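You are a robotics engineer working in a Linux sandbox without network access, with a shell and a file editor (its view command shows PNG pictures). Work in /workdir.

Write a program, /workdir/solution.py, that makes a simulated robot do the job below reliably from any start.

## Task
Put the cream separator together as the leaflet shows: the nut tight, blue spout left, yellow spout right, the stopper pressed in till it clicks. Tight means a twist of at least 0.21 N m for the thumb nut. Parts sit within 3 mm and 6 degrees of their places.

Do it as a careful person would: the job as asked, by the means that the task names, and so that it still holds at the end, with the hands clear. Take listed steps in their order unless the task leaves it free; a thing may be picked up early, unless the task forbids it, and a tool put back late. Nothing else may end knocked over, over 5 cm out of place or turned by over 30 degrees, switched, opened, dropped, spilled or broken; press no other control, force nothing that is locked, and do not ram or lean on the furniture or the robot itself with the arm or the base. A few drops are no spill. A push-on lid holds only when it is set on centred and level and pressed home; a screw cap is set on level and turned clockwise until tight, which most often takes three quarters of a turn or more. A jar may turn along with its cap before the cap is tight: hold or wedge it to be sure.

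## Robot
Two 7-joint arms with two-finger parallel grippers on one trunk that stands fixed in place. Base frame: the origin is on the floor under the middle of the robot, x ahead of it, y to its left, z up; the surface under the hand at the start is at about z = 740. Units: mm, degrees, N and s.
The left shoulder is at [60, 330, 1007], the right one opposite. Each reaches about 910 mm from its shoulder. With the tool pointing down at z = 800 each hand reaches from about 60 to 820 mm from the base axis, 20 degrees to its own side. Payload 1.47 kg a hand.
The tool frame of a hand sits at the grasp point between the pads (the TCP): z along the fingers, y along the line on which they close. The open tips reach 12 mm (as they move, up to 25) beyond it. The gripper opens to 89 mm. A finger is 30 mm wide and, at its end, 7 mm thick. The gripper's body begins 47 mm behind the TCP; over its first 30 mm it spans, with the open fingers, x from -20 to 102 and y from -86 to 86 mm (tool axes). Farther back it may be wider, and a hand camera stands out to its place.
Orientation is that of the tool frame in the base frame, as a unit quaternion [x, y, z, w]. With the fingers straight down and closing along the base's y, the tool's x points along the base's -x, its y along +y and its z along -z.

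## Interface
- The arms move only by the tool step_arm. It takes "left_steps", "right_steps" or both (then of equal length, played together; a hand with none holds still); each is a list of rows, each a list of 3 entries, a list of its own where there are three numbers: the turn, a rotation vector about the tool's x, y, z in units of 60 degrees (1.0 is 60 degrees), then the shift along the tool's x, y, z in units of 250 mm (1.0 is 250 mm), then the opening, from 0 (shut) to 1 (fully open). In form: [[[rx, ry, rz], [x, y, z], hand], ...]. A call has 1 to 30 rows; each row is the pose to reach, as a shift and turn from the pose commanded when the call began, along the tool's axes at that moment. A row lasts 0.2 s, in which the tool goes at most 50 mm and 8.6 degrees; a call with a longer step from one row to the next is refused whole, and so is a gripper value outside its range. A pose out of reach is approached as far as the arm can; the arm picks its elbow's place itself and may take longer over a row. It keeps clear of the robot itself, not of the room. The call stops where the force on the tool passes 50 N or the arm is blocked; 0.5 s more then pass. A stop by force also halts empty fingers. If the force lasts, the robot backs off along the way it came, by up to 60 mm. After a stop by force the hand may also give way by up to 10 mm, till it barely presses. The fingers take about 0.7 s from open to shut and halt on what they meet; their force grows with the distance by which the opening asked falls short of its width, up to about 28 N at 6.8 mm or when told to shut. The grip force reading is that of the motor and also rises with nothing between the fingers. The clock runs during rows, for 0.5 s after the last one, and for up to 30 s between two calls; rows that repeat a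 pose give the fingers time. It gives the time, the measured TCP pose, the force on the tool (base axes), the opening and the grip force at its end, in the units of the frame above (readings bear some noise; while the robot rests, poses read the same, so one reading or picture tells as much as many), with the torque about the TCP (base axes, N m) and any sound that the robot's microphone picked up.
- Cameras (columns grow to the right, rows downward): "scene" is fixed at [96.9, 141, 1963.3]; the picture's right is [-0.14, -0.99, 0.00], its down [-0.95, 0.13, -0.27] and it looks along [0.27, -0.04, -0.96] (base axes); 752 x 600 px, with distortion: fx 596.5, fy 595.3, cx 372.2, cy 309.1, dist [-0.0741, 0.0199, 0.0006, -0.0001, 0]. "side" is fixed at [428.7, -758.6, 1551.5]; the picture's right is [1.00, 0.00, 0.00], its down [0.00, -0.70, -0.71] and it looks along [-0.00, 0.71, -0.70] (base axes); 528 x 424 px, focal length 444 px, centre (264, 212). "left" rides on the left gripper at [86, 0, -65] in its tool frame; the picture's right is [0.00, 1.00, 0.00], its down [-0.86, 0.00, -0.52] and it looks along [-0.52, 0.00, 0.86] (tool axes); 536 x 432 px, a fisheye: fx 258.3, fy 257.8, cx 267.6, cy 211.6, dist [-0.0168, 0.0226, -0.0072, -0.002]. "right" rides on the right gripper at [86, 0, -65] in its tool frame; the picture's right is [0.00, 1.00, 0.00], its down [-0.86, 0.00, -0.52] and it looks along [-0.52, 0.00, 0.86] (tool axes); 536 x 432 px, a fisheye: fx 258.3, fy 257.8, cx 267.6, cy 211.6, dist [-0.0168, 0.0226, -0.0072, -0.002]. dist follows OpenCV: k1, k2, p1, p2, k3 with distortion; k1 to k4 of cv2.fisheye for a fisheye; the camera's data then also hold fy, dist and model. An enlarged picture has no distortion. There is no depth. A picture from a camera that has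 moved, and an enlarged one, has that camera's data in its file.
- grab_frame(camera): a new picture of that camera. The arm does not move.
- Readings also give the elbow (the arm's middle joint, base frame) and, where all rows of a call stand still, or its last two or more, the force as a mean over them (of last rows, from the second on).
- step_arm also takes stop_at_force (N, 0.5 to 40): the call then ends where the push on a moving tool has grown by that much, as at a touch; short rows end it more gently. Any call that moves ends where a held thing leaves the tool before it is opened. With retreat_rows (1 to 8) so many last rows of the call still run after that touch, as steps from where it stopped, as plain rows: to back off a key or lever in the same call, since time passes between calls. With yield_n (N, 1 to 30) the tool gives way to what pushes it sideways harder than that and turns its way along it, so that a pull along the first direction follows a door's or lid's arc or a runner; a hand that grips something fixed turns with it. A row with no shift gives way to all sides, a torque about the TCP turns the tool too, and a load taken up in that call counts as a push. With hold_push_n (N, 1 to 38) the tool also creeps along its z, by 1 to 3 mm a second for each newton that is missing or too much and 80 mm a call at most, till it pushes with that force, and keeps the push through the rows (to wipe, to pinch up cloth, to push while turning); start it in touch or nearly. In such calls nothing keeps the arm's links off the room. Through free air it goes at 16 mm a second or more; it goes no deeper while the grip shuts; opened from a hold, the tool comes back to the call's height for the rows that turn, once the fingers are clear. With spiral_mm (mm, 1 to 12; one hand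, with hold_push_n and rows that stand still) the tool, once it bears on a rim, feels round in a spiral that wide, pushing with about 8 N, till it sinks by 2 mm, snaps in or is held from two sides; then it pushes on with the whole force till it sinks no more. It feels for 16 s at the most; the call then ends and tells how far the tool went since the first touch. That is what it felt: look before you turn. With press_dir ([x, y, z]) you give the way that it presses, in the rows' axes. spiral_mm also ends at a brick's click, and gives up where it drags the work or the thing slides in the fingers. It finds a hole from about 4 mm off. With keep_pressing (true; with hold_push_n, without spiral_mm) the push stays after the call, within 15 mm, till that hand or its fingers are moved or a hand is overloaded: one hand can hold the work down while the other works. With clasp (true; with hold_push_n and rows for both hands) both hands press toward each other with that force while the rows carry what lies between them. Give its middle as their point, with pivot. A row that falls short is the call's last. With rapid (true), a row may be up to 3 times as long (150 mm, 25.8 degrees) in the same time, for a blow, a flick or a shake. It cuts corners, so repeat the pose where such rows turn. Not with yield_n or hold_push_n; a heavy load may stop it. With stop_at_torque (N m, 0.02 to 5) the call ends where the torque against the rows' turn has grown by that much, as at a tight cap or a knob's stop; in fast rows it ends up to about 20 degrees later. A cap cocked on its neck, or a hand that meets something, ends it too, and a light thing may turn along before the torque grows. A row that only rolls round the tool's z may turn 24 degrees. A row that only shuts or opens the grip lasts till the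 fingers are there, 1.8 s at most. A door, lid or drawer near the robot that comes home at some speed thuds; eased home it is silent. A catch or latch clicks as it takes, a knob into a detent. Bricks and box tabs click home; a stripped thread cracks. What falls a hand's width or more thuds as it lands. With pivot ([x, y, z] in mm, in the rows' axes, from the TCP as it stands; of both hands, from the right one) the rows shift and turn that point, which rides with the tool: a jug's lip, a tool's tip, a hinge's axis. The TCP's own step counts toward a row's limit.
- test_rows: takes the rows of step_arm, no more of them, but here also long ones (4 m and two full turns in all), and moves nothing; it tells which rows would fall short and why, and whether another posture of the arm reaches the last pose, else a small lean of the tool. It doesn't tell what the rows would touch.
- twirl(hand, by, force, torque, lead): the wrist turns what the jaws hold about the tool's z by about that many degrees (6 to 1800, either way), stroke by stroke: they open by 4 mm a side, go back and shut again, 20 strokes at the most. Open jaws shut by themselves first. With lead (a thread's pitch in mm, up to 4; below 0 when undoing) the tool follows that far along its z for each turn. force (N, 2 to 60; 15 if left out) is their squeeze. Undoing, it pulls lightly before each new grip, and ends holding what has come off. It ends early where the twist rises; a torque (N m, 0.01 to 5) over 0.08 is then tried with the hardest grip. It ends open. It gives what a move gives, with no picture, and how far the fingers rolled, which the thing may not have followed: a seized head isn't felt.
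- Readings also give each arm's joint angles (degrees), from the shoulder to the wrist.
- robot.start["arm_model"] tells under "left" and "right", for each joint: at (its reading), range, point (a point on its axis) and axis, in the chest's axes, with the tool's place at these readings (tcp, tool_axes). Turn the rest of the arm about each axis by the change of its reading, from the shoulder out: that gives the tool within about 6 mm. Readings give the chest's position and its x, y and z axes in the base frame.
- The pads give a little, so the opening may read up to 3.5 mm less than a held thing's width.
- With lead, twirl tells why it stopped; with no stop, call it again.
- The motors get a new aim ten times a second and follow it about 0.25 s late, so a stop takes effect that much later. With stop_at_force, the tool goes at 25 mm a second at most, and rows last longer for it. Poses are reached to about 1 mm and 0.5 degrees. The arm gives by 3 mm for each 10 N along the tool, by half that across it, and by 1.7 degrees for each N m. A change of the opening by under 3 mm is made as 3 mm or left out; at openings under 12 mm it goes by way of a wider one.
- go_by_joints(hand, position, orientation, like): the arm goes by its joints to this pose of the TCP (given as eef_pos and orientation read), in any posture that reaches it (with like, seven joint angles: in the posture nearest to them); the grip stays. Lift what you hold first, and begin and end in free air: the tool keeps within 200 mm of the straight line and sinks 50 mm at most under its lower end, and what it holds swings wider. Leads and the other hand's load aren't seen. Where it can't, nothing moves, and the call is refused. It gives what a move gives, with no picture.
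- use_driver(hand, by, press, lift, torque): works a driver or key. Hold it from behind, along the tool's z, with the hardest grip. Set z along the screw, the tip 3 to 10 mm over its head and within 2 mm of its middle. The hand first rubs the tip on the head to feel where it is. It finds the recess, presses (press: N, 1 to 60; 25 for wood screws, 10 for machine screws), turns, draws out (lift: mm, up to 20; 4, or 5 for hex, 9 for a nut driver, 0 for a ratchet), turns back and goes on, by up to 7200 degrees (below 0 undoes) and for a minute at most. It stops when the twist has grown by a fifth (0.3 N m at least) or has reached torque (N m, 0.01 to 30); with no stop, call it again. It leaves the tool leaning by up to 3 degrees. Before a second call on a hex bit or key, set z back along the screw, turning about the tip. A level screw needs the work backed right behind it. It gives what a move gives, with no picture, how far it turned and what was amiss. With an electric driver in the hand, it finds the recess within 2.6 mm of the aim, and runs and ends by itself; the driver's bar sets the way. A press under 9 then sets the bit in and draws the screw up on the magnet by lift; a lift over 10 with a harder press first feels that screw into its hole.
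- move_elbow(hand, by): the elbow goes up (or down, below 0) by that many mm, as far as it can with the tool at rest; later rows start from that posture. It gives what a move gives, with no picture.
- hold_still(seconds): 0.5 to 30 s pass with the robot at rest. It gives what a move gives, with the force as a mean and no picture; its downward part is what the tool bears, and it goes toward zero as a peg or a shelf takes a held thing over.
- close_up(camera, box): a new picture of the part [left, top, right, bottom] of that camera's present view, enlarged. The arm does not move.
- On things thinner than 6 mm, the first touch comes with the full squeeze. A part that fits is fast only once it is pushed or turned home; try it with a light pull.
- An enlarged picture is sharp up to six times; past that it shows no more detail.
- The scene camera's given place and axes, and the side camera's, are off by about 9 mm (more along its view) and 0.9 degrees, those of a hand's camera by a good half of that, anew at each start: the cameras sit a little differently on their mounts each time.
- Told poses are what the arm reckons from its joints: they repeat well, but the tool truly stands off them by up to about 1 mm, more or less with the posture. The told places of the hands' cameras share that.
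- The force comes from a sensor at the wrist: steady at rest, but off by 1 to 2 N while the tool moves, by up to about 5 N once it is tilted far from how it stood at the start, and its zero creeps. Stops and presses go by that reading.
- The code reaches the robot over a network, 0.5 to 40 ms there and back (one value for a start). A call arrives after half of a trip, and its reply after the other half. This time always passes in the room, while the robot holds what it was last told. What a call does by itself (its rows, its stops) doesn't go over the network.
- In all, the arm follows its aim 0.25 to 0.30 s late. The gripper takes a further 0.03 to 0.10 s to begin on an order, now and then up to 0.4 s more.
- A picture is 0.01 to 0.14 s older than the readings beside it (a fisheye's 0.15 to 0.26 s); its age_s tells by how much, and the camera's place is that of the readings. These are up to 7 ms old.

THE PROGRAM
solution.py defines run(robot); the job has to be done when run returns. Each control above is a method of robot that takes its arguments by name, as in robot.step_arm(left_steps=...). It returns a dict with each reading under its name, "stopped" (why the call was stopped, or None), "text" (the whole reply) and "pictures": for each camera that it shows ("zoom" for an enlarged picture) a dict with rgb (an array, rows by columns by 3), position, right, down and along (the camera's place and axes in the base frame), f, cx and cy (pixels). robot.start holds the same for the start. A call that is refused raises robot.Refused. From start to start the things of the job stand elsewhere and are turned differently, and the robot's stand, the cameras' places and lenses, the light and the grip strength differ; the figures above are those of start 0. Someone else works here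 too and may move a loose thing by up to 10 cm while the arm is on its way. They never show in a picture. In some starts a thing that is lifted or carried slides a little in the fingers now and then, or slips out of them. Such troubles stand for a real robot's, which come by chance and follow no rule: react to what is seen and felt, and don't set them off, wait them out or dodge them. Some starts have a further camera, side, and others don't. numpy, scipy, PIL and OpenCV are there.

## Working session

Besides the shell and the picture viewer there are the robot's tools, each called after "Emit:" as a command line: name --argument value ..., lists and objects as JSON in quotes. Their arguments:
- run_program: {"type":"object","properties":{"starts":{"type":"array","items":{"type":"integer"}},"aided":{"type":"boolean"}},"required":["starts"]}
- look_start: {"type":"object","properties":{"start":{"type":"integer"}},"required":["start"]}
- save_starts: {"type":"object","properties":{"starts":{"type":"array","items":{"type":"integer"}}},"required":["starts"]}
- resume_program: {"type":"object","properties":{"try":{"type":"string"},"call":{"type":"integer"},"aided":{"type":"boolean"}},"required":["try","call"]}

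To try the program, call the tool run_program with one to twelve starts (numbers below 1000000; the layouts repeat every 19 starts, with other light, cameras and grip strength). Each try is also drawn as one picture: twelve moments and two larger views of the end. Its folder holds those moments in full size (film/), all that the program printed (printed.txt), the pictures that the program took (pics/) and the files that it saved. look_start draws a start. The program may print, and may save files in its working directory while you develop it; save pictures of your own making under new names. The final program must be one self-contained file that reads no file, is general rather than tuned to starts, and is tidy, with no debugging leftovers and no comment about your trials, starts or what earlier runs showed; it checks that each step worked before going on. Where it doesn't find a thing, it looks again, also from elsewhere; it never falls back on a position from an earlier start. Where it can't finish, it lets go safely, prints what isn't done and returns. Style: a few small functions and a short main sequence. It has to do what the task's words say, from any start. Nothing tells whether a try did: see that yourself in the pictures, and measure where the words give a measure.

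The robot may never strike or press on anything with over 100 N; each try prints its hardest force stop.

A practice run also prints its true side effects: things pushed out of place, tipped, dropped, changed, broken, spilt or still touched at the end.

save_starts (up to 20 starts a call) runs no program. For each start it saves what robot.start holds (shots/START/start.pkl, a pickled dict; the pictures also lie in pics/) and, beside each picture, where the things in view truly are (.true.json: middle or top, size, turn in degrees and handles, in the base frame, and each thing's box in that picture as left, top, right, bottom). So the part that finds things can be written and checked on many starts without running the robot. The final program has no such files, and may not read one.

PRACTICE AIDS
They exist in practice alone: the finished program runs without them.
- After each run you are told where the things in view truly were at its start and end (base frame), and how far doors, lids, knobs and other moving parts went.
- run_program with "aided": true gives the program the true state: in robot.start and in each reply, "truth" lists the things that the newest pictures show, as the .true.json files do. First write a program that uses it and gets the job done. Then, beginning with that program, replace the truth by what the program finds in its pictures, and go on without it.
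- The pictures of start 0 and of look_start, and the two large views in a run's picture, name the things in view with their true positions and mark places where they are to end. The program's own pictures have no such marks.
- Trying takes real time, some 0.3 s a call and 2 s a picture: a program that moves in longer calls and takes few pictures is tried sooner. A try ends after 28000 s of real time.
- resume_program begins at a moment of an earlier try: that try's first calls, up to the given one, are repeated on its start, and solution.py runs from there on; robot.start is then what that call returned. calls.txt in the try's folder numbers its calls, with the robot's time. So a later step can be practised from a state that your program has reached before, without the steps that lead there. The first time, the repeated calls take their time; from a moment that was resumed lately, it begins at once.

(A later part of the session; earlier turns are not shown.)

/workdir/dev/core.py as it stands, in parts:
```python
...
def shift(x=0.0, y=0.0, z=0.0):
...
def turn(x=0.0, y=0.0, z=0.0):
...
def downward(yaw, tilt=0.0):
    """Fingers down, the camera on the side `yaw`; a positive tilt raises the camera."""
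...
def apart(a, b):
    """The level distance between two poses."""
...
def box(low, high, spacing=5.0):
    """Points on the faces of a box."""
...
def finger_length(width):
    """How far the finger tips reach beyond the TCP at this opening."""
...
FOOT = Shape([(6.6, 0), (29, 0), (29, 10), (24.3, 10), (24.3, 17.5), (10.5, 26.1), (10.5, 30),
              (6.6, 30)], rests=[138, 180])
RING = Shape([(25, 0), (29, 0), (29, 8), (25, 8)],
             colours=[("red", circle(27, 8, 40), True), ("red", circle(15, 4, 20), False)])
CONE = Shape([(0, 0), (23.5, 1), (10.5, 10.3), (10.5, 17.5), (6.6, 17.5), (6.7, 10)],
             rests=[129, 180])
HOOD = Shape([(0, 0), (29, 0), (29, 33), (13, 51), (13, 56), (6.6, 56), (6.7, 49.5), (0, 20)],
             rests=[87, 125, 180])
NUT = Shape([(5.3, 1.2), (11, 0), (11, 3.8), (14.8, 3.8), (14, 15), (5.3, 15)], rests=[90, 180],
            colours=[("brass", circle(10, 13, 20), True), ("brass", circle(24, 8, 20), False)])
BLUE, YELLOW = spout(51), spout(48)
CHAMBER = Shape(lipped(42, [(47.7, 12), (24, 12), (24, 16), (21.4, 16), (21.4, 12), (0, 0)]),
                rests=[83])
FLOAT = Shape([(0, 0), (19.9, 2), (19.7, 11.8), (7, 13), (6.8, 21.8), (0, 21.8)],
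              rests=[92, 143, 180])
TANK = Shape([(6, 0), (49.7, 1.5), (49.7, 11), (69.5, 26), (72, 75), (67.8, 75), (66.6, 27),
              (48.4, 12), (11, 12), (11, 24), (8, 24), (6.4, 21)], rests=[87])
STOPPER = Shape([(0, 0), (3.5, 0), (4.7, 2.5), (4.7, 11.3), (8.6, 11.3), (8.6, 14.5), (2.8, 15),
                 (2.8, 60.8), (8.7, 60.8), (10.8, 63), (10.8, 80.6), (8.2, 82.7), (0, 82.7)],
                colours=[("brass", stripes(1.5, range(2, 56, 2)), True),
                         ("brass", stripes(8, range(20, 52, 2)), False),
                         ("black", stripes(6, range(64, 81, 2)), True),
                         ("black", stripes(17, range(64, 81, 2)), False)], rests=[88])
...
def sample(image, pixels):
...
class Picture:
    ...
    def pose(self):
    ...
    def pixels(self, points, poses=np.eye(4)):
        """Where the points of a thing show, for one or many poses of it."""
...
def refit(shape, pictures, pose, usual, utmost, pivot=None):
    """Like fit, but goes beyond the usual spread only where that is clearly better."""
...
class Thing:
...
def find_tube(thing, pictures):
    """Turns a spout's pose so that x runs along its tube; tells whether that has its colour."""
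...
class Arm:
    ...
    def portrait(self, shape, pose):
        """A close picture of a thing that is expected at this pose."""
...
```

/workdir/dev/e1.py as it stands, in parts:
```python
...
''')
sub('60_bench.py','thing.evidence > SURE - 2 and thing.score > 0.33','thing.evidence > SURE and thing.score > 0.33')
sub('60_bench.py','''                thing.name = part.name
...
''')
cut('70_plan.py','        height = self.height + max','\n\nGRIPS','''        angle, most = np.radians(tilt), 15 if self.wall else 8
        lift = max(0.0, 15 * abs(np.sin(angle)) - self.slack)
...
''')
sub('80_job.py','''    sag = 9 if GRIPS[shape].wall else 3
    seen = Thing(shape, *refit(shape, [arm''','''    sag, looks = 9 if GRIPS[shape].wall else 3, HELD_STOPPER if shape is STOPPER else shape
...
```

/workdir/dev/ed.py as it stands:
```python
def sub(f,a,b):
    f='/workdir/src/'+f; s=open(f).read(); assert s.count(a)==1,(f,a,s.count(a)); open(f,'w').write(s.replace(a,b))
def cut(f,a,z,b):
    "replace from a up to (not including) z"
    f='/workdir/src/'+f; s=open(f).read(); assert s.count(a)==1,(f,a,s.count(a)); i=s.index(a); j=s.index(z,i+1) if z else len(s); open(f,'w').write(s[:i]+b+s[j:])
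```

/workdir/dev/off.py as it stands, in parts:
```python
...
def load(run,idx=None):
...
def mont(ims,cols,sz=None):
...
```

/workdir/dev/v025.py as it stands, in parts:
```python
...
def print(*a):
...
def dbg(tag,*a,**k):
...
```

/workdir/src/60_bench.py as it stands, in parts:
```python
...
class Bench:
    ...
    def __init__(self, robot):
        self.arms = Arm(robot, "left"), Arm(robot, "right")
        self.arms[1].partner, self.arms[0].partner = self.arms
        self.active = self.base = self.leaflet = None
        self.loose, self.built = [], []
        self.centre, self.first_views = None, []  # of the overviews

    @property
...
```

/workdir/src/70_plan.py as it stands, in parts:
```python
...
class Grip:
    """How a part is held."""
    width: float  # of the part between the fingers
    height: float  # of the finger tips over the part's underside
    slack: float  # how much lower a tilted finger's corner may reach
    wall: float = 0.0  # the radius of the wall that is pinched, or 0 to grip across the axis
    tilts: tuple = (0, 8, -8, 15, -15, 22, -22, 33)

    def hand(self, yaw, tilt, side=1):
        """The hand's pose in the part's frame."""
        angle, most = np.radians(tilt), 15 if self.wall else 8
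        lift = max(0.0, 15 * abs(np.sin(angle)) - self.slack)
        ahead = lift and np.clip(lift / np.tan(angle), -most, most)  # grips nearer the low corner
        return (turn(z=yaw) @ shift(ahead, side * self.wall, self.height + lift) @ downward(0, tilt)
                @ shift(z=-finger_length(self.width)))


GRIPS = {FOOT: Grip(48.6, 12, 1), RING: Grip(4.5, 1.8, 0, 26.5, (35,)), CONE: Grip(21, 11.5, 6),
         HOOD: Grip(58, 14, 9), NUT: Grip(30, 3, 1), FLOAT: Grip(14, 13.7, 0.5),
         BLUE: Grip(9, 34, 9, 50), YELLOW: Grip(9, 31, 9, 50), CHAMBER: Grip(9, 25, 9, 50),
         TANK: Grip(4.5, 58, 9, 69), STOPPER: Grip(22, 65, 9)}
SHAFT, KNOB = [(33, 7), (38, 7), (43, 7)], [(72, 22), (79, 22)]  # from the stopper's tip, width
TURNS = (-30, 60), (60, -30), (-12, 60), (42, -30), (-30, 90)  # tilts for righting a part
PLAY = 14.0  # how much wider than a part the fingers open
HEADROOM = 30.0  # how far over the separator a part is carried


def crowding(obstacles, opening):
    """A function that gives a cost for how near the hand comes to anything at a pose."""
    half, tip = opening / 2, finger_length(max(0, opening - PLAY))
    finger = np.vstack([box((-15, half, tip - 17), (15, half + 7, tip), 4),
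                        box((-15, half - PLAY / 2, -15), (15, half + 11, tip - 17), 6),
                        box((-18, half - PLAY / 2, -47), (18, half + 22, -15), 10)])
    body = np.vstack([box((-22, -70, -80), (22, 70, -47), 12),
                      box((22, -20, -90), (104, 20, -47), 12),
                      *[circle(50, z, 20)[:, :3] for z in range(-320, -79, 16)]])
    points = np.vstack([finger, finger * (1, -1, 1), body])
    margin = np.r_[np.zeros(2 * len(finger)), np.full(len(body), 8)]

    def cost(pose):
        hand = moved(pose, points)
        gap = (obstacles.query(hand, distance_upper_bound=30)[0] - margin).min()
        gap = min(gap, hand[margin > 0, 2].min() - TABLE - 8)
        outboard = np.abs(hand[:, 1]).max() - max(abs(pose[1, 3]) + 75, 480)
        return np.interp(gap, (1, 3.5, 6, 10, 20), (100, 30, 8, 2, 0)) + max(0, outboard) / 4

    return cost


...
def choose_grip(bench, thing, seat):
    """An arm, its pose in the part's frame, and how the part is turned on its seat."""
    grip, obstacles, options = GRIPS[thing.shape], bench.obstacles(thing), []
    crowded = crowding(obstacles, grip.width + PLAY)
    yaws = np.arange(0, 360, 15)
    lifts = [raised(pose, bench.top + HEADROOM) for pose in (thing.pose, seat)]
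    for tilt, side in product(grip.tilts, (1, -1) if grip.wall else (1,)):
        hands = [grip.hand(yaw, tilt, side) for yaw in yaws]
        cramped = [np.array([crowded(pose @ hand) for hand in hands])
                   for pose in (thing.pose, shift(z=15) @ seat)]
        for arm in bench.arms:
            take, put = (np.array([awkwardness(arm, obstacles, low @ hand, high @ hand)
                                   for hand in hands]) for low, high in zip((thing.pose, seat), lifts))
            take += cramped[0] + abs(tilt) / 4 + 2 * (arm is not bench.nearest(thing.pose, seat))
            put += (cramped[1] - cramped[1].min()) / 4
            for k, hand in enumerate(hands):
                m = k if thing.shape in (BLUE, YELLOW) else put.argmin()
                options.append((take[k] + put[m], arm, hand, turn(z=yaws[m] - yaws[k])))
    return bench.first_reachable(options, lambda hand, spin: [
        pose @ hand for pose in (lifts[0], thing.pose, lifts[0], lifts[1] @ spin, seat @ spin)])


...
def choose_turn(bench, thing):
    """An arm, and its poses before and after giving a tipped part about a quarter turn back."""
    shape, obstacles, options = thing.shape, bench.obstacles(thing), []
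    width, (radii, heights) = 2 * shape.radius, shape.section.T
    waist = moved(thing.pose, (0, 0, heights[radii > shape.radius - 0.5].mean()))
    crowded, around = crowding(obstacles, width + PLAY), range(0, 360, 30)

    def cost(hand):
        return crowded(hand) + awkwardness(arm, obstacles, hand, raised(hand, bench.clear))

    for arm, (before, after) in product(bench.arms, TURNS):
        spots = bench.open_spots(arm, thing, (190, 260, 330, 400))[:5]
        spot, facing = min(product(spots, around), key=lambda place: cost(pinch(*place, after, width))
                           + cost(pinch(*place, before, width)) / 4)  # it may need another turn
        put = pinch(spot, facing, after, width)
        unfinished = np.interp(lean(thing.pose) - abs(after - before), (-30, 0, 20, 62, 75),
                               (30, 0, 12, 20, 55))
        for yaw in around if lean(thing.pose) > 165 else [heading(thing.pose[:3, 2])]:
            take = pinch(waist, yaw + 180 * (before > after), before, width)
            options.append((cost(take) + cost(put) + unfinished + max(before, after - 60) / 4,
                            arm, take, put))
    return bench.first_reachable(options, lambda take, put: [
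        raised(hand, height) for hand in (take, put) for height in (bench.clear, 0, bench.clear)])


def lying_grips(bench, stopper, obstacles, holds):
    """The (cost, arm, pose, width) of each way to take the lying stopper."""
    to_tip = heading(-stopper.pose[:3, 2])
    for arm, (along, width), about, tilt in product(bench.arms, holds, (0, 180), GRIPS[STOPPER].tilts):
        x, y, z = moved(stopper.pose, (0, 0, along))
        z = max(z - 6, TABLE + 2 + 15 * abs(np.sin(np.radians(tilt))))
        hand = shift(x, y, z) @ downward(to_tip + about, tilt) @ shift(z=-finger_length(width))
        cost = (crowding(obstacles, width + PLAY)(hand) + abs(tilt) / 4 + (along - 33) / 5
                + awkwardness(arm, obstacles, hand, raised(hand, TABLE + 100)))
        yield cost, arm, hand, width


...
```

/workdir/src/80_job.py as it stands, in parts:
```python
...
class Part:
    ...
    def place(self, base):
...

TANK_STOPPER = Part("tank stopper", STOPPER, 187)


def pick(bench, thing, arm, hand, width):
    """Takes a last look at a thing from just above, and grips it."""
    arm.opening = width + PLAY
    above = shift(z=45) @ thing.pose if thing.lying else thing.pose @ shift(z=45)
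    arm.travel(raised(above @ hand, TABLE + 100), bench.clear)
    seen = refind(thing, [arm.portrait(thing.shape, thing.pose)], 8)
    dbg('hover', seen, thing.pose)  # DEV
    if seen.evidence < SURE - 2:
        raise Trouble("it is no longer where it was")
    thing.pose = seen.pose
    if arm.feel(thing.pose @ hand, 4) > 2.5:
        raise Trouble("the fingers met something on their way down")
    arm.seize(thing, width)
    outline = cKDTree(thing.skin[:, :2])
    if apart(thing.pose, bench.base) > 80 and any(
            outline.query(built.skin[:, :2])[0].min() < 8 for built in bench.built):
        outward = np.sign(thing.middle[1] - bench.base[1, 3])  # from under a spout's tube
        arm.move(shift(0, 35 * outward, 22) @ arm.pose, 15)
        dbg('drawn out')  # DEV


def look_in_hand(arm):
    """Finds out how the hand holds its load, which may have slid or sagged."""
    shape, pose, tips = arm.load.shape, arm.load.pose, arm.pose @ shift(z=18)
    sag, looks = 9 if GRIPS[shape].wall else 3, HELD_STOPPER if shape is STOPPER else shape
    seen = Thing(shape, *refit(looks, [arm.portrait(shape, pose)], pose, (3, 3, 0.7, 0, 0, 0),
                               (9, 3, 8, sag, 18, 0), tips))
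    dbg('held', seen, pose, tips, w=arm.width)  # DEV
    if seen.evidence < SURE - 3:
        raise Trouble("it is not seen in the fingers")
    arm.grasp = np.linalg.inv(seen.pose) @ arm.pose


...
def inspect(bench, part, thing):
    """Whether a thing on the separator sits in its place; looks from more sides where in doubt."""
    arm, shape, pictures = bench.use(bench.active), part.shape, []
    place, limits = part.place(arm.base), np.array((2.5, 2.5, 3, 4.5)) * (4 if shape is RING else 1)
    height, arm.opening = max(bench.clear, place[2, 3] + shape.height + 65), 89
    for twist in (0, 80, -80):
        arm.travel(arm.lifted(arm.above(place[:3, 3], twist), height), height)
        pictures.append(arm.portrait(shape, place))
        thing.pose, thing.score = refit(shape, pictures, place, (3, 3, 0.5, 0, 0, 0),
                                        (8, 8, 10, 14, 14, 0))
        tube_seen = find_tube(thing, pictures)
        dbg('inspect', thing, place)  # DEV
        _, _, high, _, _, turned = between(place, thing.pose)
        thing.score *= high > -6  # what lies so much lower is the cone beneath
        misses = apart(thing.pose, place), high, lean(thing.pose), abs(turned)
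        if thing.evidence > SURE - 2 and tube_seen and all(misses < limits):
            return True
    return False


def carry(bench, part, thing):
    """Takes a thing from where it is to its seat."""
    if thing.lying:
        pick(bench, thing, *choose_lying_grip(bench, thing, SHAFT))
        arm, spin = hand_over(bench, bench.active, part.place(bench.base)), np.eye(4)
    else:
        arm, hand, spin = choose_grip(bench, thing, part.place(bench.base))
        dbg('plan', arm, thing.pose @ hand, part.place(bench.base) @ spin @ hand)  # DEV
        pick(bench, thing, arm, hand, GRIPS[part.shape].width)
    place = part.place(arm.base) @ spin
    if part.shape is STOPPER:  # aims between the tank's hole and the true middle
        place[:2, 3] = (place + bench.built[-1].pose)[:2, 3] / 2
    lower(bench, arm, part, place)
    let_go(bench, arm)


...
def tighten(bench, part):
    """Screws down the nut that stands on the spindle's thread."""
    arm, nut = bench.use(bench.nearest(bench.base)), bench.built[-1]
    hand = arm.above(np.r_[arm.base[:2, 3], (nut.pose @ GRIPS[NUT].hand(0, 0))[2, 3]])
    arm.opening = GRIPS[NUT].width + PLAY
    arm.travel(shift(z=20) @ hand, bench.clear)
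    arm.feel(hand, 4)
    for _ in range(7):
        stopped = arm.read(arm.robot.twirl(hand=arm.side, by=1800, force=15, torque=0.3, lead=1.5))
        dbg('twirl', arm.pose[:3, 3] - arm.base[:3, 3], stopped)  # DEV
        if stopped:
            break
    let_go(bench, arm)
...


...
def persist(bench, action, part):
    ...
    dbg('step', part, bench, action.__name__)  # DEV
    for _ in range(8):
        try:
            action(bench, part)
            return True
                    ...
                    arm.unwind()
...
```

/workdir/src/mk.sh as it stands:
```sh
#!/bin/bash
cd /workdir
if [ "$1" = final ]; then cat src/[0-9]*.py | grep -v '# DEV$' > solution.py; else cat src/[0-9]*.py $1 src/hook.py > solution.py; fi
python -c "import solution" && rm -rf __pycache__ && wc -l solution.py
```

```bash
cd /workdir/dev; cat > t.py <<'E'
from off import *
A,P=load('034_start106',[26]); p=P[26]; w=p.w; h=w/2; tip=finger_length(w); print(w,tip,p.rgb.shape)
# rectify the plane x=+15 of the tool
s=8; ys=np.arange(-10,45,1/s); zs=np.arange(tip+8,tip-62,-1/s); Y,Z=np.meshgrid(ys,zs)
px=p.pixels(np.c_[np.full(Y.size,15),Y.ravel(),Z.ravel()],p.hand).reshape(*Y.shape,2)
im=(255*(sample(p.rgb,px)/255)**.55).astype(np.uint8).copy()
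for k in range(0,31,5):
    u=int((h+k+10)*s); im[::4,u]=(0,255,0); cv2.putText(im,str(k),(u,12),0,.45,(0,0,255))
for k in range(0,61,10):
    v=int((8+k)*s); im[v,::4]=(0,255,0); cv2.putText(im,str(k),(410,v),0,.45,(0,0,255))
mont([im],1)
E
python t.py
```

```text
18.9 24.997249931246564 (536, 536, 3)
```

View /workdir/dev/a.png

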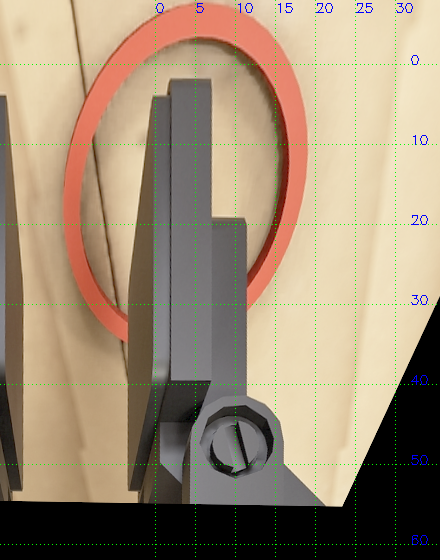

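```bash
cd /workdir/dev && cat > t.py <<'E'
from ed import *
cut('70_plan.py','    tilts: tuple','GRIPS = {','''    tilts: tuple = (0, 8, -8, 15, -15, 22, -22, 33)
    play: float = 14.0  # how much wider than the part the fingers open

    def hand(self, yaw, tilt, side=1):
        """The hand's pose in the part's frame; a tilted hand moves on to keep its pads on it."""
        angle, most = np.radians(tilt), 15 if self.wall else 8
        lift = max(0.0, 15 * abs(np.sin(angle)) - self.slack)
        ahead = np.clip(lift / np.tan(angle), -most, most) if lift else 11 * np.tan(angle)
        return (turn(z=yaw) @ shift(ahead, side * self.wall, self.height + lift) @ downward(0, tilt)
                @ shift(z=-finger_length(self.width)))


''')
sub('70_plan.py','CONE: Grip(21, 11.5, 6)','CONE: Grip(21, 11.5, 1)')
sub('70_plan.py','''BLUE: Grip(9, 34, 9, 50), YELLOW: Grip(9, 31, 9, 50), CHAMBER: Grip(9, 25, 9, 50),
         TANK:''','''BLUE: Grip(9, 38, 9, 51, play=9), YELLOW: Grip(9, 31, 9, 50),
         CHAMBER: Grip(9, 25, 9, 50), TANK:''')
sub('70_plan.py','PLAY = 14.0  # how much wider than a part the fingers open\n','')
cut('70_plan.py','def crowding(','    body = ','''def crowding(obstacles, width, play=Grip.play):
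    """A function that gives a cost for how near the hand comes to anything at a pose."""
    half, tip = (width + play) / 2, finger_length(width)
    finger = np.vstack([box((-15, half, tip - 17), (15, half + 7, tip), 4),
                        box((-15, width / 2, -15), (15, half + 11, tip - 17), 6),
                        box((-18, width / 2, -47), (18, half + 22, -15), 10)])
''')
sub('70_plan.py','crowding(obstacles, grip.width + PLAY)','crowding(obstacles, grip.width, grip.play)')
sub('70_plan.py','crowding(obstacles, width + PLAY), range','crowding(obstacles, width), range')
sub('70_plan.py','crowding(obstacles, width + PLAY)(hand)','crowding(obstacles, width)(hand)')
sub('80_job.py','arm.opening = width + PLAY','arm.opening = width + GRIPS[thing.shape].play')
sub('80_job.py','GRIPS[NUT].width + PLAY','GRIPS[NUT].width + GRIPS[NUT].play')
sub('80_job.py','''    dbg('held', seen''','''    find_tube(seen, [picture])
    dbg('held', seen''')
sub('80_job.py','''    seen = Thing(shape, *refit(looks, [arm.portrait(shape, pose)], pose, (3, 3, 0.7, 0, 0, 0),
''','''    picture = arm.portrait(shape, pose)
    seen = Thing(shape, *refit(looks, [picture], pose, (3, 3, 0.7, 0, 0, 0),
''')
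E
python t.py; cd ..; grep -n PLAY src/*.py; cat > dev/x.py <<'E'
_inspect=inspect; _once=set(); _choose=choose_grip
def inspect(bench, part, thing):
    ok=_inspect(bench, part, thing)
    if ok and part.name not in _once:
        _once.add(part.name); _once.add(part.name+'2'); return False
    if part.name+'2' in _once:
        _once.remove(part.name+'2'); return False
    return ok
def choose_grip(bench, thing, seat):
    g=GRIPS[thing.shape]; old=g.tilts
    if thing.shape is not RING and apart(thing.pose, bench.base) > 30:
        g.tilts={430: (-22, 22), 480: (15, -15), 530: (33, -22)}[int(round(bench.base[0, 3], -1))]
    try: return _choose(bench, thing, seat)
    finally: g.tilts=old
E
src/mk.sh dev/x.py
```

```text
1492 solution.py
```

Emit:
run_program --starts '[101,102,104]' --aided true

```text
start 101: the program ran to its end; ended at 1416 s after 977 calls; force stops 0; side effects: none; picture: runs/036_start101/film.png
truly, at the start (base frame, mm): bowl foot middle [525.0, 201.0, 755.0], turned -36.0 degrees; rubber ring middle [256.0, 435.0, 744.0], turned -52.0 degrees; steel cone middle [603.0, 79.0, 749.0], turned 43.0 degrees; steel cone middle [274.0, 44.0, 749.0], turned 75.0 degrees; steel cone middle [336.0, 284.0, 749.0], turned -167.0 degrees; brass cone middle [632.0, 362.0, 749.0], turned 108.0 degrees; bowl hood middle [489.0, 448.0, 768.0], turned -162.0 degrees; blue spout middle [324.0, -148.0, 765.0], turned -84.0 degrees; yellow spout middle [524.0, -116.0, 764.0], turned -67.0 degrees; float chamber middle [303.0, -364.0, 761.0], turned -166.0 degrees; milk float middle [337.0, 441.0, 751.0], turned 7.0 degrees; milk tank middle [534.0, -416.0, 777.0], turned 82.0 degrees; thumb nut middle [445.0, 214.0, 747.0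], turned -76.0 degrees; tank stopper middle [634.0, 139.0, 750.0], turned -120.0 degrees; tap block middle [624.0, 210.0, 751.0], turned -91.0 degrees
truly, at the end (base frame, mm): bowl foot middle [430.0, 50.0, 809.0], turned -73.0 degrees; rubber ring middle [430.0, 50.0, 808.0], turned 171.0 degrees; steel cone middle [430.0, 50.0, 833.0], turned -88.0 degrees; steel cone middle [430.0, 50.0, 842.0], turned 152.0 degrees; steel cone middle [430.0, 50.0, 824.0], turned -142.0 degrees; brass cone middle [430.0, 50.0, 851.0], turned 62.0 degrees; bowl hood middle [429.0, 50.0, 840.0], turned 170.0 degrees; blue spout middle [429.0, 82.0, 816.0], turned 91.0 degrees; yellow spout middle [430.0, 18.0, 859.0], turned -89.0 degrees; float chamber middle [430.0, 49.0, 898.0], turned -121.0 degrees; milk float middle [431.0, 49.0, 900.0], turned -21.0 degrees; milk tank middle [430.0, 48.0, 951.0], turned 156.0 degrees; thumb nut middle [430.0, 50.0, 876.0], turned -48.0 degrees; tank stopper middle [430.0, 48.0, 968.0], turned 39.0 degrees
(bowl foot): it slipped out of the fin | (bowl foot): it slipped out of the fin | (bowl foot): it does not sit in its pl | (bowl foot): no hand can get there | (rubber ring): it slipped out of the f | (rubber ring): it does not sit in its  | (rubber ring): no hand can get there | (steel cone): it does not sit in its p | (steel cone): it slipped out of the fi | (brass cone): the fingers shut to 0.0  | (brass cone): it does not sit in its p | (bowl hood): it does not sit in its pl | (thumb nut): it does not sit in its pl | (blue spout): it does not sit in its p | (yellow spout): it does not sit in its | (float chamber): it does not sit in it | (milk float): it does not sit in its p | (milk tank): it does not sit in its pl | (tank stopper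): it slipped out of the  | (tank stopper): it does not sit in its | arator is put together. | base [430 50] elbow 440 1184 real 1577

start 102: the program ran to its end; ended at 1359 s after 934 calls; force stops 0; side effects: none; picture: runs/036_start102/film.png
truly, at the start (base frame, mm): bowl foot middle [444.0, 229.0, 755.0], turned -153.0 degrees; rubber ring middle [330.0, -83.0, 744.0], turned -37.0 degrees; steel cone middle [749.0, -58.0, 749.0], turned 179.0 degrees; steel cone middle [353.0, 120.0, 749.0], turned -68.0 degrees; steel cone middle [348.0, 375.0, 749.0], turned -94.0 degrees; brass cone middle [335.0, 11.0, 749.0], turned 54.0 degrees; bowl hood middle [339.0, 271.0, 768.0], turned 94.0 degrees; blue spout middle [356.0, -263.0, 765.0], turned -83.0 degrees; yellow spout middle [664.0, -206.0, 764.0], turned -18.0 degrees; float chamber middle [409.0, -528.0, 761.0], turned -140.0 degrees; milk float middle [503.0, 409.0, 751.0], turned -179.0 degrees; milk tank middle [623.0, -503.0, 777.0], turned -44.0 degrees; thumb nut middle [587.0, 107.0, 747.0], turned -73.0 degrees; tank stopper middle [673.0, 130.0, 750.0], turned -180.0 degrees; tap block middle [620.0, 210.0, 751.0], turned -90.0 degrees
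truly, at the end (base frame, mm): bowl foot middle [481.0, -50.0, 809.0], turned 164.0 degrees; rubber ring middle [481.0, -51.0, 808.0], turned -149.0 degrees; steel cone middle [480.0, -50.0, 842.0], turned 176.0 degrees; steel cone middle [480.0, -50.0, 824.0], turned -7.0 degrees; steel cone middle [480.0, -50.0, 833.0], turned -155.0 degrees; brass cone middle [480.0, -50.0, 851.0], turned 31.0 degrees; bowl hood middle [480.0, -49.0, 840.0], turned 129.0 degrees; blue spout middle [478.0, -17.0, 816.0], turned 91.0 degrees; yellow spout middle [479.0, -82.0, 859.0], turned -90.0 degrees; float chamber middle [479.0, -49.0, 898.0], turned -108.0 degrees; milk float middle [480.0, -49.0, 900.0], turned 167.0 degrees; milk tank middle [480.0, -50.0, 951.0], turned 35.0 degrees; thumb nut middle [480.0, -50.0, 876.0], turned -7.0 degrees; tank stopper middle [480.0, -50.0, 968.0], turned -140.0 degrees
(bowl foot): it does not sit in its pl | (bowl foot): no hand can get there | (rubber ring): it does not sit in its  | (rubber ring): no hand can get there | (steel cone): it does not sit in its p | (brass cone): it slipped out of the fi | (brass cone): it slipped out of the fi | (brass cone): it does not sit in its p | (bowl hood): it does not sit in its pl | (thumb nut): it does not sit in its pl | (blue spout): it does not sit in its p | (blue spout): the fingers met somethin | (yellow spout): it does not sit in its | (float chamber): it does not sit in it | (milk float): it does not sit in its p | (milk tank): it does not sit in its pl | (tank stopper): it does not sit in its | arator is put together. | base [480 -50] elbow 425 1117 real 1542

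start 104: the program ran to its end; ended at 1478 s after 991 calls; force stops 0; side effects: none; picture: runs/036_start104/film.png
truly, at the start (base frame, mm): bowl foot middle [542.0, 165.0, 755.0], turned -29.0 degrees; rubber ring middle [405.0, 365.0, 744.0], turned -76.0 degrees; steel cone middle [750.0, 59.0, 749.0], turned 164.0 degrees; steel cone middle [430.0, 534.0, 749.0], turned -68.0 degrees; steel cone middle [446.0, 264.0, 749.0], turned 166.0 degrees; brass cone middle [644.0, 201.0, 749.0], turned -175.0 degrees; bowl hood middle [497.0, 376.0, 768.0], turned 170.0 degrees; blue spout middle [425.0, -49.0, 765.0], turned 95.0 degrees; yellow spout middle [655.0, -121.0, 764.0], turned -174.0 degrees; float chamber middle [412.0, -458.0, 761.0], turned 72.0 degrees; milk float middle [465.0, 453.0, 751.0], turned 150.0 degrees; milk tank middle [592.0, -428.0, 777.0], turned -70.0 degrees; thumb nut middle [631.0, 380.0, 747.0], turned -156.0 degrees; tank stopper middle [706.0, 232.0, 750.0], turned 71.0 degrees
truly, at the end (base frame, mm): bowl foot middle [530.0, 49.0, 809.0], turned -179.0 degrees; rubber ring middle [530.0, 49.0, 808.0], turned 158.0 degrees; steel cone middle [530.0, 50.0, 842.0], turned 103.0 degrees; steel cone middle [530.0, 50.0, 833.0], turned -134.0 degrees; steel cone middle [530.0, 50.0, 824.0], turned 135.0 degrees; brass cone middle [530.0, 50.0, 851.0], turned 102.0 degrees; bowl hood middle [531.0, 50.0, 840.0], turned 94.0 degrees; blue spout middle [529.0, 83.0, 816.0], turned 89.0 degrees; yellow spout middle [528.0, 18.0, 859.0], turned -92.0 degrees; float chamber middle [530.0, 50.0, 898.0], turned 131.0 degrees; milk float middle [529.0, 49.0, 900.0], turned 72.0 degrees; milk tank middle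 [530.0, 49.0, 951.0], turned 3.0 degrees; thumb nut middle [530.0, 50.0, 876.0], turned 0.0 degrees; tank stopper middle [530.0, 49.0, 968.0], turned -135.0 degrees
(bowl foot): it does not sit in its pl | (bowl foot): no hand can get there | (rubber ring): the fingers shut to 0.0 | (rubber ring): it does not sit in its  | (rubber ring): no hand can get there | (steel cone): it slipped out of the fi | (steel cone): it does not sit in its p | (brass cone): it does not sit in its p | (bowl hood): it does not sit in its pl | (thumb nut): it does not sit in its pl | (blue spout): it does not sit in its p | (blue spout): it does not sit in its p | (yellow spout): it slipped out of the  | (yellow spout): it does not sit in its | (float chamber): it does not sit in it | (milk float): it does not sit in its p | (milk tank): it does not sit in its pl | (tank stopper): it slipped out of the  | (tank stopper): it does not sit in its | arator is put together. | base [530 49] elbow 479 1089 real 1638
```

```bash
cd /workdir && python dev/sm.py '036*' | grep -v 'does not sit\|^==' | cut -c1-130 | uniq -w 30 | head -70; python dev/stack.py '036*' | grep '|'
```

```text
# 101 L 6
  call 109: None stopped in row 5 (left hand): the held thing left the tool; the commanded pose is now the measured one
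!! put_on (bowl foot): it slipped out of the fingers (call 109, pic 20)
  lies [527.0, 206.0, 755.0] t0
  call 133: thud stopped in row 5 (left hand): the held thing left the tool; the commanded pose is now the measured one
!! put_on (bowl foot): it slipped out of the fingers (call 133, pic 24)
  lies [489.0, 195.0, 755.0] t0
!! put_on (bowl foot): no hand can get there (call 170, pic 31)
  call 197: None stopped in row 6 (left hand): the held thing left the tool; the commanded pose is now the measured one
!! put_on (rubber ring): it slipped out of the fingers (call 197, pic 36)
  lies [264.0, 446.0, 744.0] t0
!! put_on (rubber ring): no hand can get there (call 238, pic 43)
  call 320: None stopped in row 5 (left hand): the held thing left the tool; the commanded pose is now the measured one
!! put_on (steel cone): it slipped out of the fingers (call 320, pic 59)
  lies [607.0, 77.0, 749.0] t0 [274.0, 44.0, 749.0] t0 [430.0, 50.0, 824.0] t3
!! put_on (brass cone): the fingers shut to 0 mm and not to 21 mm (call 403, pic 75)
 held p112 ev38 d[3.7 1.1 -0.2 -9.2 2.8 0] err[-3.2 -0.7 -0.7] lean9/9 w8.7
  call 933: None stopped in row 5 (right hand): the held thing left the tool; the commanded pose is now the measured one
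!! put_on (tank stopper): it slipped out of the fingers (call 933, pic 173)
  lies [429.0, 48.0, 969.0] t0
# 102 L 7
!! put_on (bowl foot): no hand can get there (call 123, pic 23)
!! put_on (rubber ring): no hand can get there (call 171, pic 32)
  call 315: thud stopped in row 8 (right hand): the held thing left the tool; the commanded pose is now the measured one
!! put_on (brass cone): it slipped out of the fingers (call 315, pic 59)
  lies [329.0, 16.0, 749.0] t0
  call 338: None stopped in row 6 (right hand): the held thing left the tool; the commanded pose is now the measured one
!! put_on (brass cone): it slipped out of the fingers (call 338, pic 63)
  lies [331.0, 14.0, 749.0] t0
!! put_on (blue spout): the fingers met something on their way down (call 594, pic 110)
 held p169 ev28 d[-1.6 -0.1 2.3 -0.8 0.8 0] err[-0.1 -0.3 -3.5] lean1/1 w21.8
# 104 L 9
!! put_on (bowl foot): no hand can get there (call 123, pic 23)
!! put_on (rubber ring): the fingers shut to 0 mm and not to 4.5 mm (call 148, pic 28)
!! put_on (rubber ring): no hand can get there (call 190, pic 36)
  call 217: None stopped in row 5 (left hand): the held thing left the tool; the commanded pose is now the measured one
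!! put_on (steel cone): it slipped out of the fingers (call 217, pic 41)
  lies [750.0, 59.0, 749.0] t0 [430.0, 534.0, 749.0] t0 [477.0, 166.0, 749.0] t0
 held p100 ev43 d[4.9 0.2 -1.5 -7.4 5.4 0] err[-3.2 -1.3 0.6] lean9/9 w8.4
 held p101 ev43 d[-0.3 -0.4 0.4 0 0 0] err[-3.4 -0.2 -0.1] lean0/0 w8.4
 inspect p102 ev48 d[-0.5 -0.8 -0.0 0.0 0.0 -5.0] err[-0.5 -1.0 -0.2] lean0/0
 inspect p103 ev44 d[-0.4 -0.8 -0.1 0 0 -5.0] err[-0.3 -0.9 -0.3] lean0/0
 inspect p104 ev45 d[-0.4 -0.8 -0.1 0 0 -5.0] err[-0.4 -1.0 -0.3] lean0/0
 inspect p105 ev47 d[-0.1 -1.1 0.1 0.0 0.0 -5.0] err[-0.1 -1.3 -0.1] lean0/0
 inspect p106 ev42 d[-0.3 -0.9 -0.2 0 0 -5.0] err[-0.2 -1.0 -0.4] lean0/0
 inspect p107 ev41 d[-0.3 -0.8 -0.1 0 0 -5.0] err[-0.3 -0.9 -0.3] lean0/0
  call 632: None stopped in row 7 (right hand): the held thing left the tool; the commanded pose is now the measured one
!! put_on (yellow spout): it slipped out of the fingers (call 632, pic 120)
  lies [630.0, -105.0, 764.0] t0
  call 903: thud stopped in row 17 (left hand): the held thing left the tool; the commanded pose is now the measured one
!! put_on (tank stopper): it slipped out of the fingers (call 903, pic 172)
  lies [731.0, 221.0, 750.0] t88
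036_start101  |p119 inspect blue spout: b[-1  0  4] |p140 held float chamber: y[0 2 2] |p151 held milk float: f[-2 -2  0] |p162 inspect milk tank: f[0 2 0] |p166 inspect milk tank: f[ 1 -2  0] m[ 0 -3 -1]
036_start102  |p133 held float chamber: y[-2 -3  1] |p155 inspect milk tank: f[-1  0  2]
036_start104  |p111 inspect blue spout: b[0 0 5] |p129 held yellow spout: b[-1  2 -1] |p141 held float chamber: y[-3  0 -2] |p143 inspect float chamber: f[ 2 -1 -2] |p164 inspect milk tank: f[-2  1  1] |p168 inspect milk tank: m[ 3  0 -1]
```

```bash
cd /workdir && for s in 101 102 104; do awk '/put_on blue/,/put_on milk float/' runs/036_start$s/dbg.txt | grep 'plan\|held\|==\|met some' | awk '/plan/{printf "\n   %s %s", $2,$4; n=0; next} /held/{if(!n++) {$1=$2=$3=""; printf "%s", $0}; next} {printf "\n%s", substr($0,1,50)}'; done; echo; grep -h -A8 'put_on blue' runs/03[01]*/dbg.txt | grep 'plan\|held' | awk '/plan/{printf "\n   %s %s", $2,$4; n=0; next} /held/{if(!n++) {$1=$2=$3=""; printf "%s", $0}; next}'
```

```text
== put_on blue spout call 584 t 913 cpu 149
   left tilt-22   d[3.7 1.1 -0.2 -9.2 2.8 -0.0] err[-3.2 -0.7 -0.7] lean9/9 w8.7
   left tilt0   d[0.2 -1.4 -0.4 3.2 -0.6 0.0] err[-0.2 -0.1 -0.4] lean3/4 w9.3
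== put_on yellow spout call 644 t 998 cpu 163
   right tilt22   d[1.0 1.2 1.0 -2.7 0.4 -0.0] err[1.0 0.4 -0.5] lean3/3 w9.6
   left tilt0   d[0.9 -0.3 0.3 4.3 -1.0 1.0] err[-1.3 0.0 0.1] lean5/5 w9.3
== put_on float chamber call 705 t 1081 cpu 178
   right tilt-22   d[-0.7 -0.3 0.5 2.8 -1.0 -0.0] err[0.3 -0.4 -0.4] lean3/3 w9.6
   left tilt0   d[1.0 -1.0 -0.4 3.6 0.2 0.0] err[0.1 -0.5 -0.7] lean4/4 w9.3
== put_on milk float call 764 t 1151 cpu 192
== put_on blue spout call 522 t 818 cpu 130
   right tilt-15   d[1.8 -1.8 1.9 2.7 -0.3 2.9] err[1.2 -0.4 -1.7] lean2/2 w9.2
   right tilt0
!! put_on (blue spout): the fingers met something 
== put_on yellow spout call 600 t 951 cpu 173
   right tilt15   d[-3.3 -0.7 1.3 9.8 2.8 -2.0] err[1.2 -0.3 -1.4] lean10/10 w9.2
   right tilt-0   d[0.5 -1.4 0.8 5.1 -0.0 -0.0] err[1.1 -0.8 -1.8] lean5/5 w9.2
== put_on float chamber call 659 t 1021 cpu 188
   right tilt-15   d[-0.3 1.2 1.7 -6.1 -1.7 -0.0] err[0.4 -0.2 -1.2] lean6/6 w9.2
   right tilt0   d[-1.4 1.0 -0.7 -3.5 -0.4 0.0] err[0.3 0.0 -1.1] lean3/4 w9.2
== put_on milk float call 720 t 1089 cpu 201
== put_on blue spout call 514 t 844 cpu 130
   left tilt-22   d[4.9 0.2 -1.5 -7.4 5.4 -0.0] err[-3.2 -1.3 0.6] lean9/9 w8.4
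   left tilt-8   d[-1.5 1.8 -0.2 -3.8 0.5 -0.0] err[-0.1 -1.1 -0.2] lean4/4 w9.2
   left tilt0   d[-0.2 1.4 -0.8 -5.7 0.2 -0.0] err[0.3 -1.1 -0.2] lean6/5 w9.2
== put_on yellow spout call 611 t 986 cpu 158
   right tilt-22   stopped in row 7 (right hand): the held thing left the tool; the commanded pose is now the measured one
   right tilt-22   d[-0.4 1.2 0.0 -3.0 -0.1 0.0] err[-0.8 -0.3 -0.4] lean3/3 w9.7
   left tilt0   d[0.0 -1.2 -1.3 4.4 -0.4 1.0] err[0.1 -0.4 0.2] lean4/4 w9.2
== put_on float chamber call 692 t 1098 cpu 179
   right tilt-22   d[-0.6 -1.5 -0.1 3.9 -0.3 0.0] err[-0.4 -0.5 -0.5] lean3/3 w9.7
   left tilt0   d[-1.4 -0.5 -1.2 3.4 -0.1 -0.0] err[0.7 -0.5 0.2] lean4/4 w9.2
== put_on milk float call 755 t 1177 cpu 193

   right tilt0   d[-0.1 -1.7 -0.8 4.8 0.1 0.0] err[0.3 0.0 1.5] lean5/5 w9.0
   right tilt0   d[0.4 -1.5 -0.5 3.6 0.1 0.0] err[0.1 0.6 0.2] lean4/4 w9.2
   right tilt0   d[0.1 -0.8 0.1 4.4 -0.8 0.0] err[0.4 0.0 -0.3] lean4/4 w9.2
   right tilt0   d[0.2 -0.5 -0.8 5.9 -0.2 0.0] err[0.8 -0.1 0.8] lean6/6 w9.2
   left tilt0   d[1.0 0.3 -0.4 -4.3 0.2 0.0] err[-0.6 0.6 0.0] lean4/4 w9.2
   right tilt0   d[-0.3 1.6 0.3 -5.8 -0.4 0.0] err[0.2 0.8 0.0] lean6/6 w8.8
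   right tilt0   d[-1.8 -1.0 0.3 3.9 -0.3 0.0] err[-0.3 0.1 -0.5] lean4/4 w8.8
   left tilt-8   d[2.3 0.8 0.7 -4.6 -0.3 -0.0] err[-1.3 0.0 -0.0] lean5/5 w9.1
   right tilt0   d[1.5 0.5 0.3 -4.6 -0.0 0.0] err[-0.2 0.4 -0.4] lean5/5 w8.7
   right tilt0   d[-0.8 -0.9 -0.4 6.0 -0.3 -0.0] err[0.5 -0.7 0.6] lean6/6 w9.2
   left tilt0   d[-0.7 0.3 -0.3 -8.1 -0.0 0.0] err[0.1 0.9 0.3] lean8/8 w8.8
   right tilt0   d[-0.0 -0.2 0.2 3.7 0.0 0.0] err[-0.2 0.1 0.4] lean4/4 w9.1
```

```bash
cd /workdir/dev && cat > t.py <<'E'
from ed import *
sub('70_plan.py',"    slack: float  # how much lower a tilted finger's corner may reach\n","    rise: float  # how much higher the tips of a tilted hand stay, times the sine of the tilt\n")
sub('70_plan.py','''        lift = max(0.0, 15 * abs(np.sin(angle)) - self.slack)
        ahead = np.clip(lift / np.tan(angle), -most, most) if lift else''','''        lift = self.rise * abs(np.sin(angle))
        ahead = np.clip(lift / np.tan(angle), -most, most) if lift > 0 else''')
cut('70_plan.py','GRIPS = {','SHAFT, KNOB','''GRIPS = {FOOT: Grip(48.6, 12, 13), RING: Grip(4.5, 1.8, 15, 26.5, (35,)), CONE: Grip(21, 11.5, 13),
         HOOD: Grip(58, 14, 0), NUT: Grip(30, 3, 13), FLOAT: Grip(14, 13.7, 14),
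         BLUE: Grip(9, 38, -12, 51, play=9), YELLOW: Grip(9, 31, 0, 50),
         CHAMBER: Grip(9, 25, 0, 50), TANK: Grip(4.5, 58, 0, 69), STOPPER: Grip(22, 65, 0)}
''')
sub('80_job.py','''    place, limits = part.place(arm.base), np.array((2.5, 2.5, 3, 4.5)) * (4 if shape is RING else 1)
''','''    place = part.place(arm.base)
    limits = np.multiply(AIMED_AT if bench.attempt < 3 else ALLOWED, 4 if shape is RING else 1)
''')
sub('80_job.py','''TANK_STOPPER = Part("tank stopper", STOPPER, 187)
''','''TANK_STOPPER = Part("tank stopper", STOPPER, 187)
AIMED_AT, ALLOWED = (2.5, 2.5, 3, 3.5), (3, 3, 6, 6)  # off centre, too high, leaning, turned
''')
sub('80_job.py','''    for _ in range(8):
        try:
            action''','''    for attempt in range(8):
        bench.attempt = attempt
        try:
            action''')
sub('60_bench.py','''        self.loose, self.built = [], []
''','''        self.loose, self.built = [], []
        self.attempt = 0  # how often the present step has gone wrong
''')
E
python t.py; cd ..; src/mk.sh
```

```text
1482 solution.py
```

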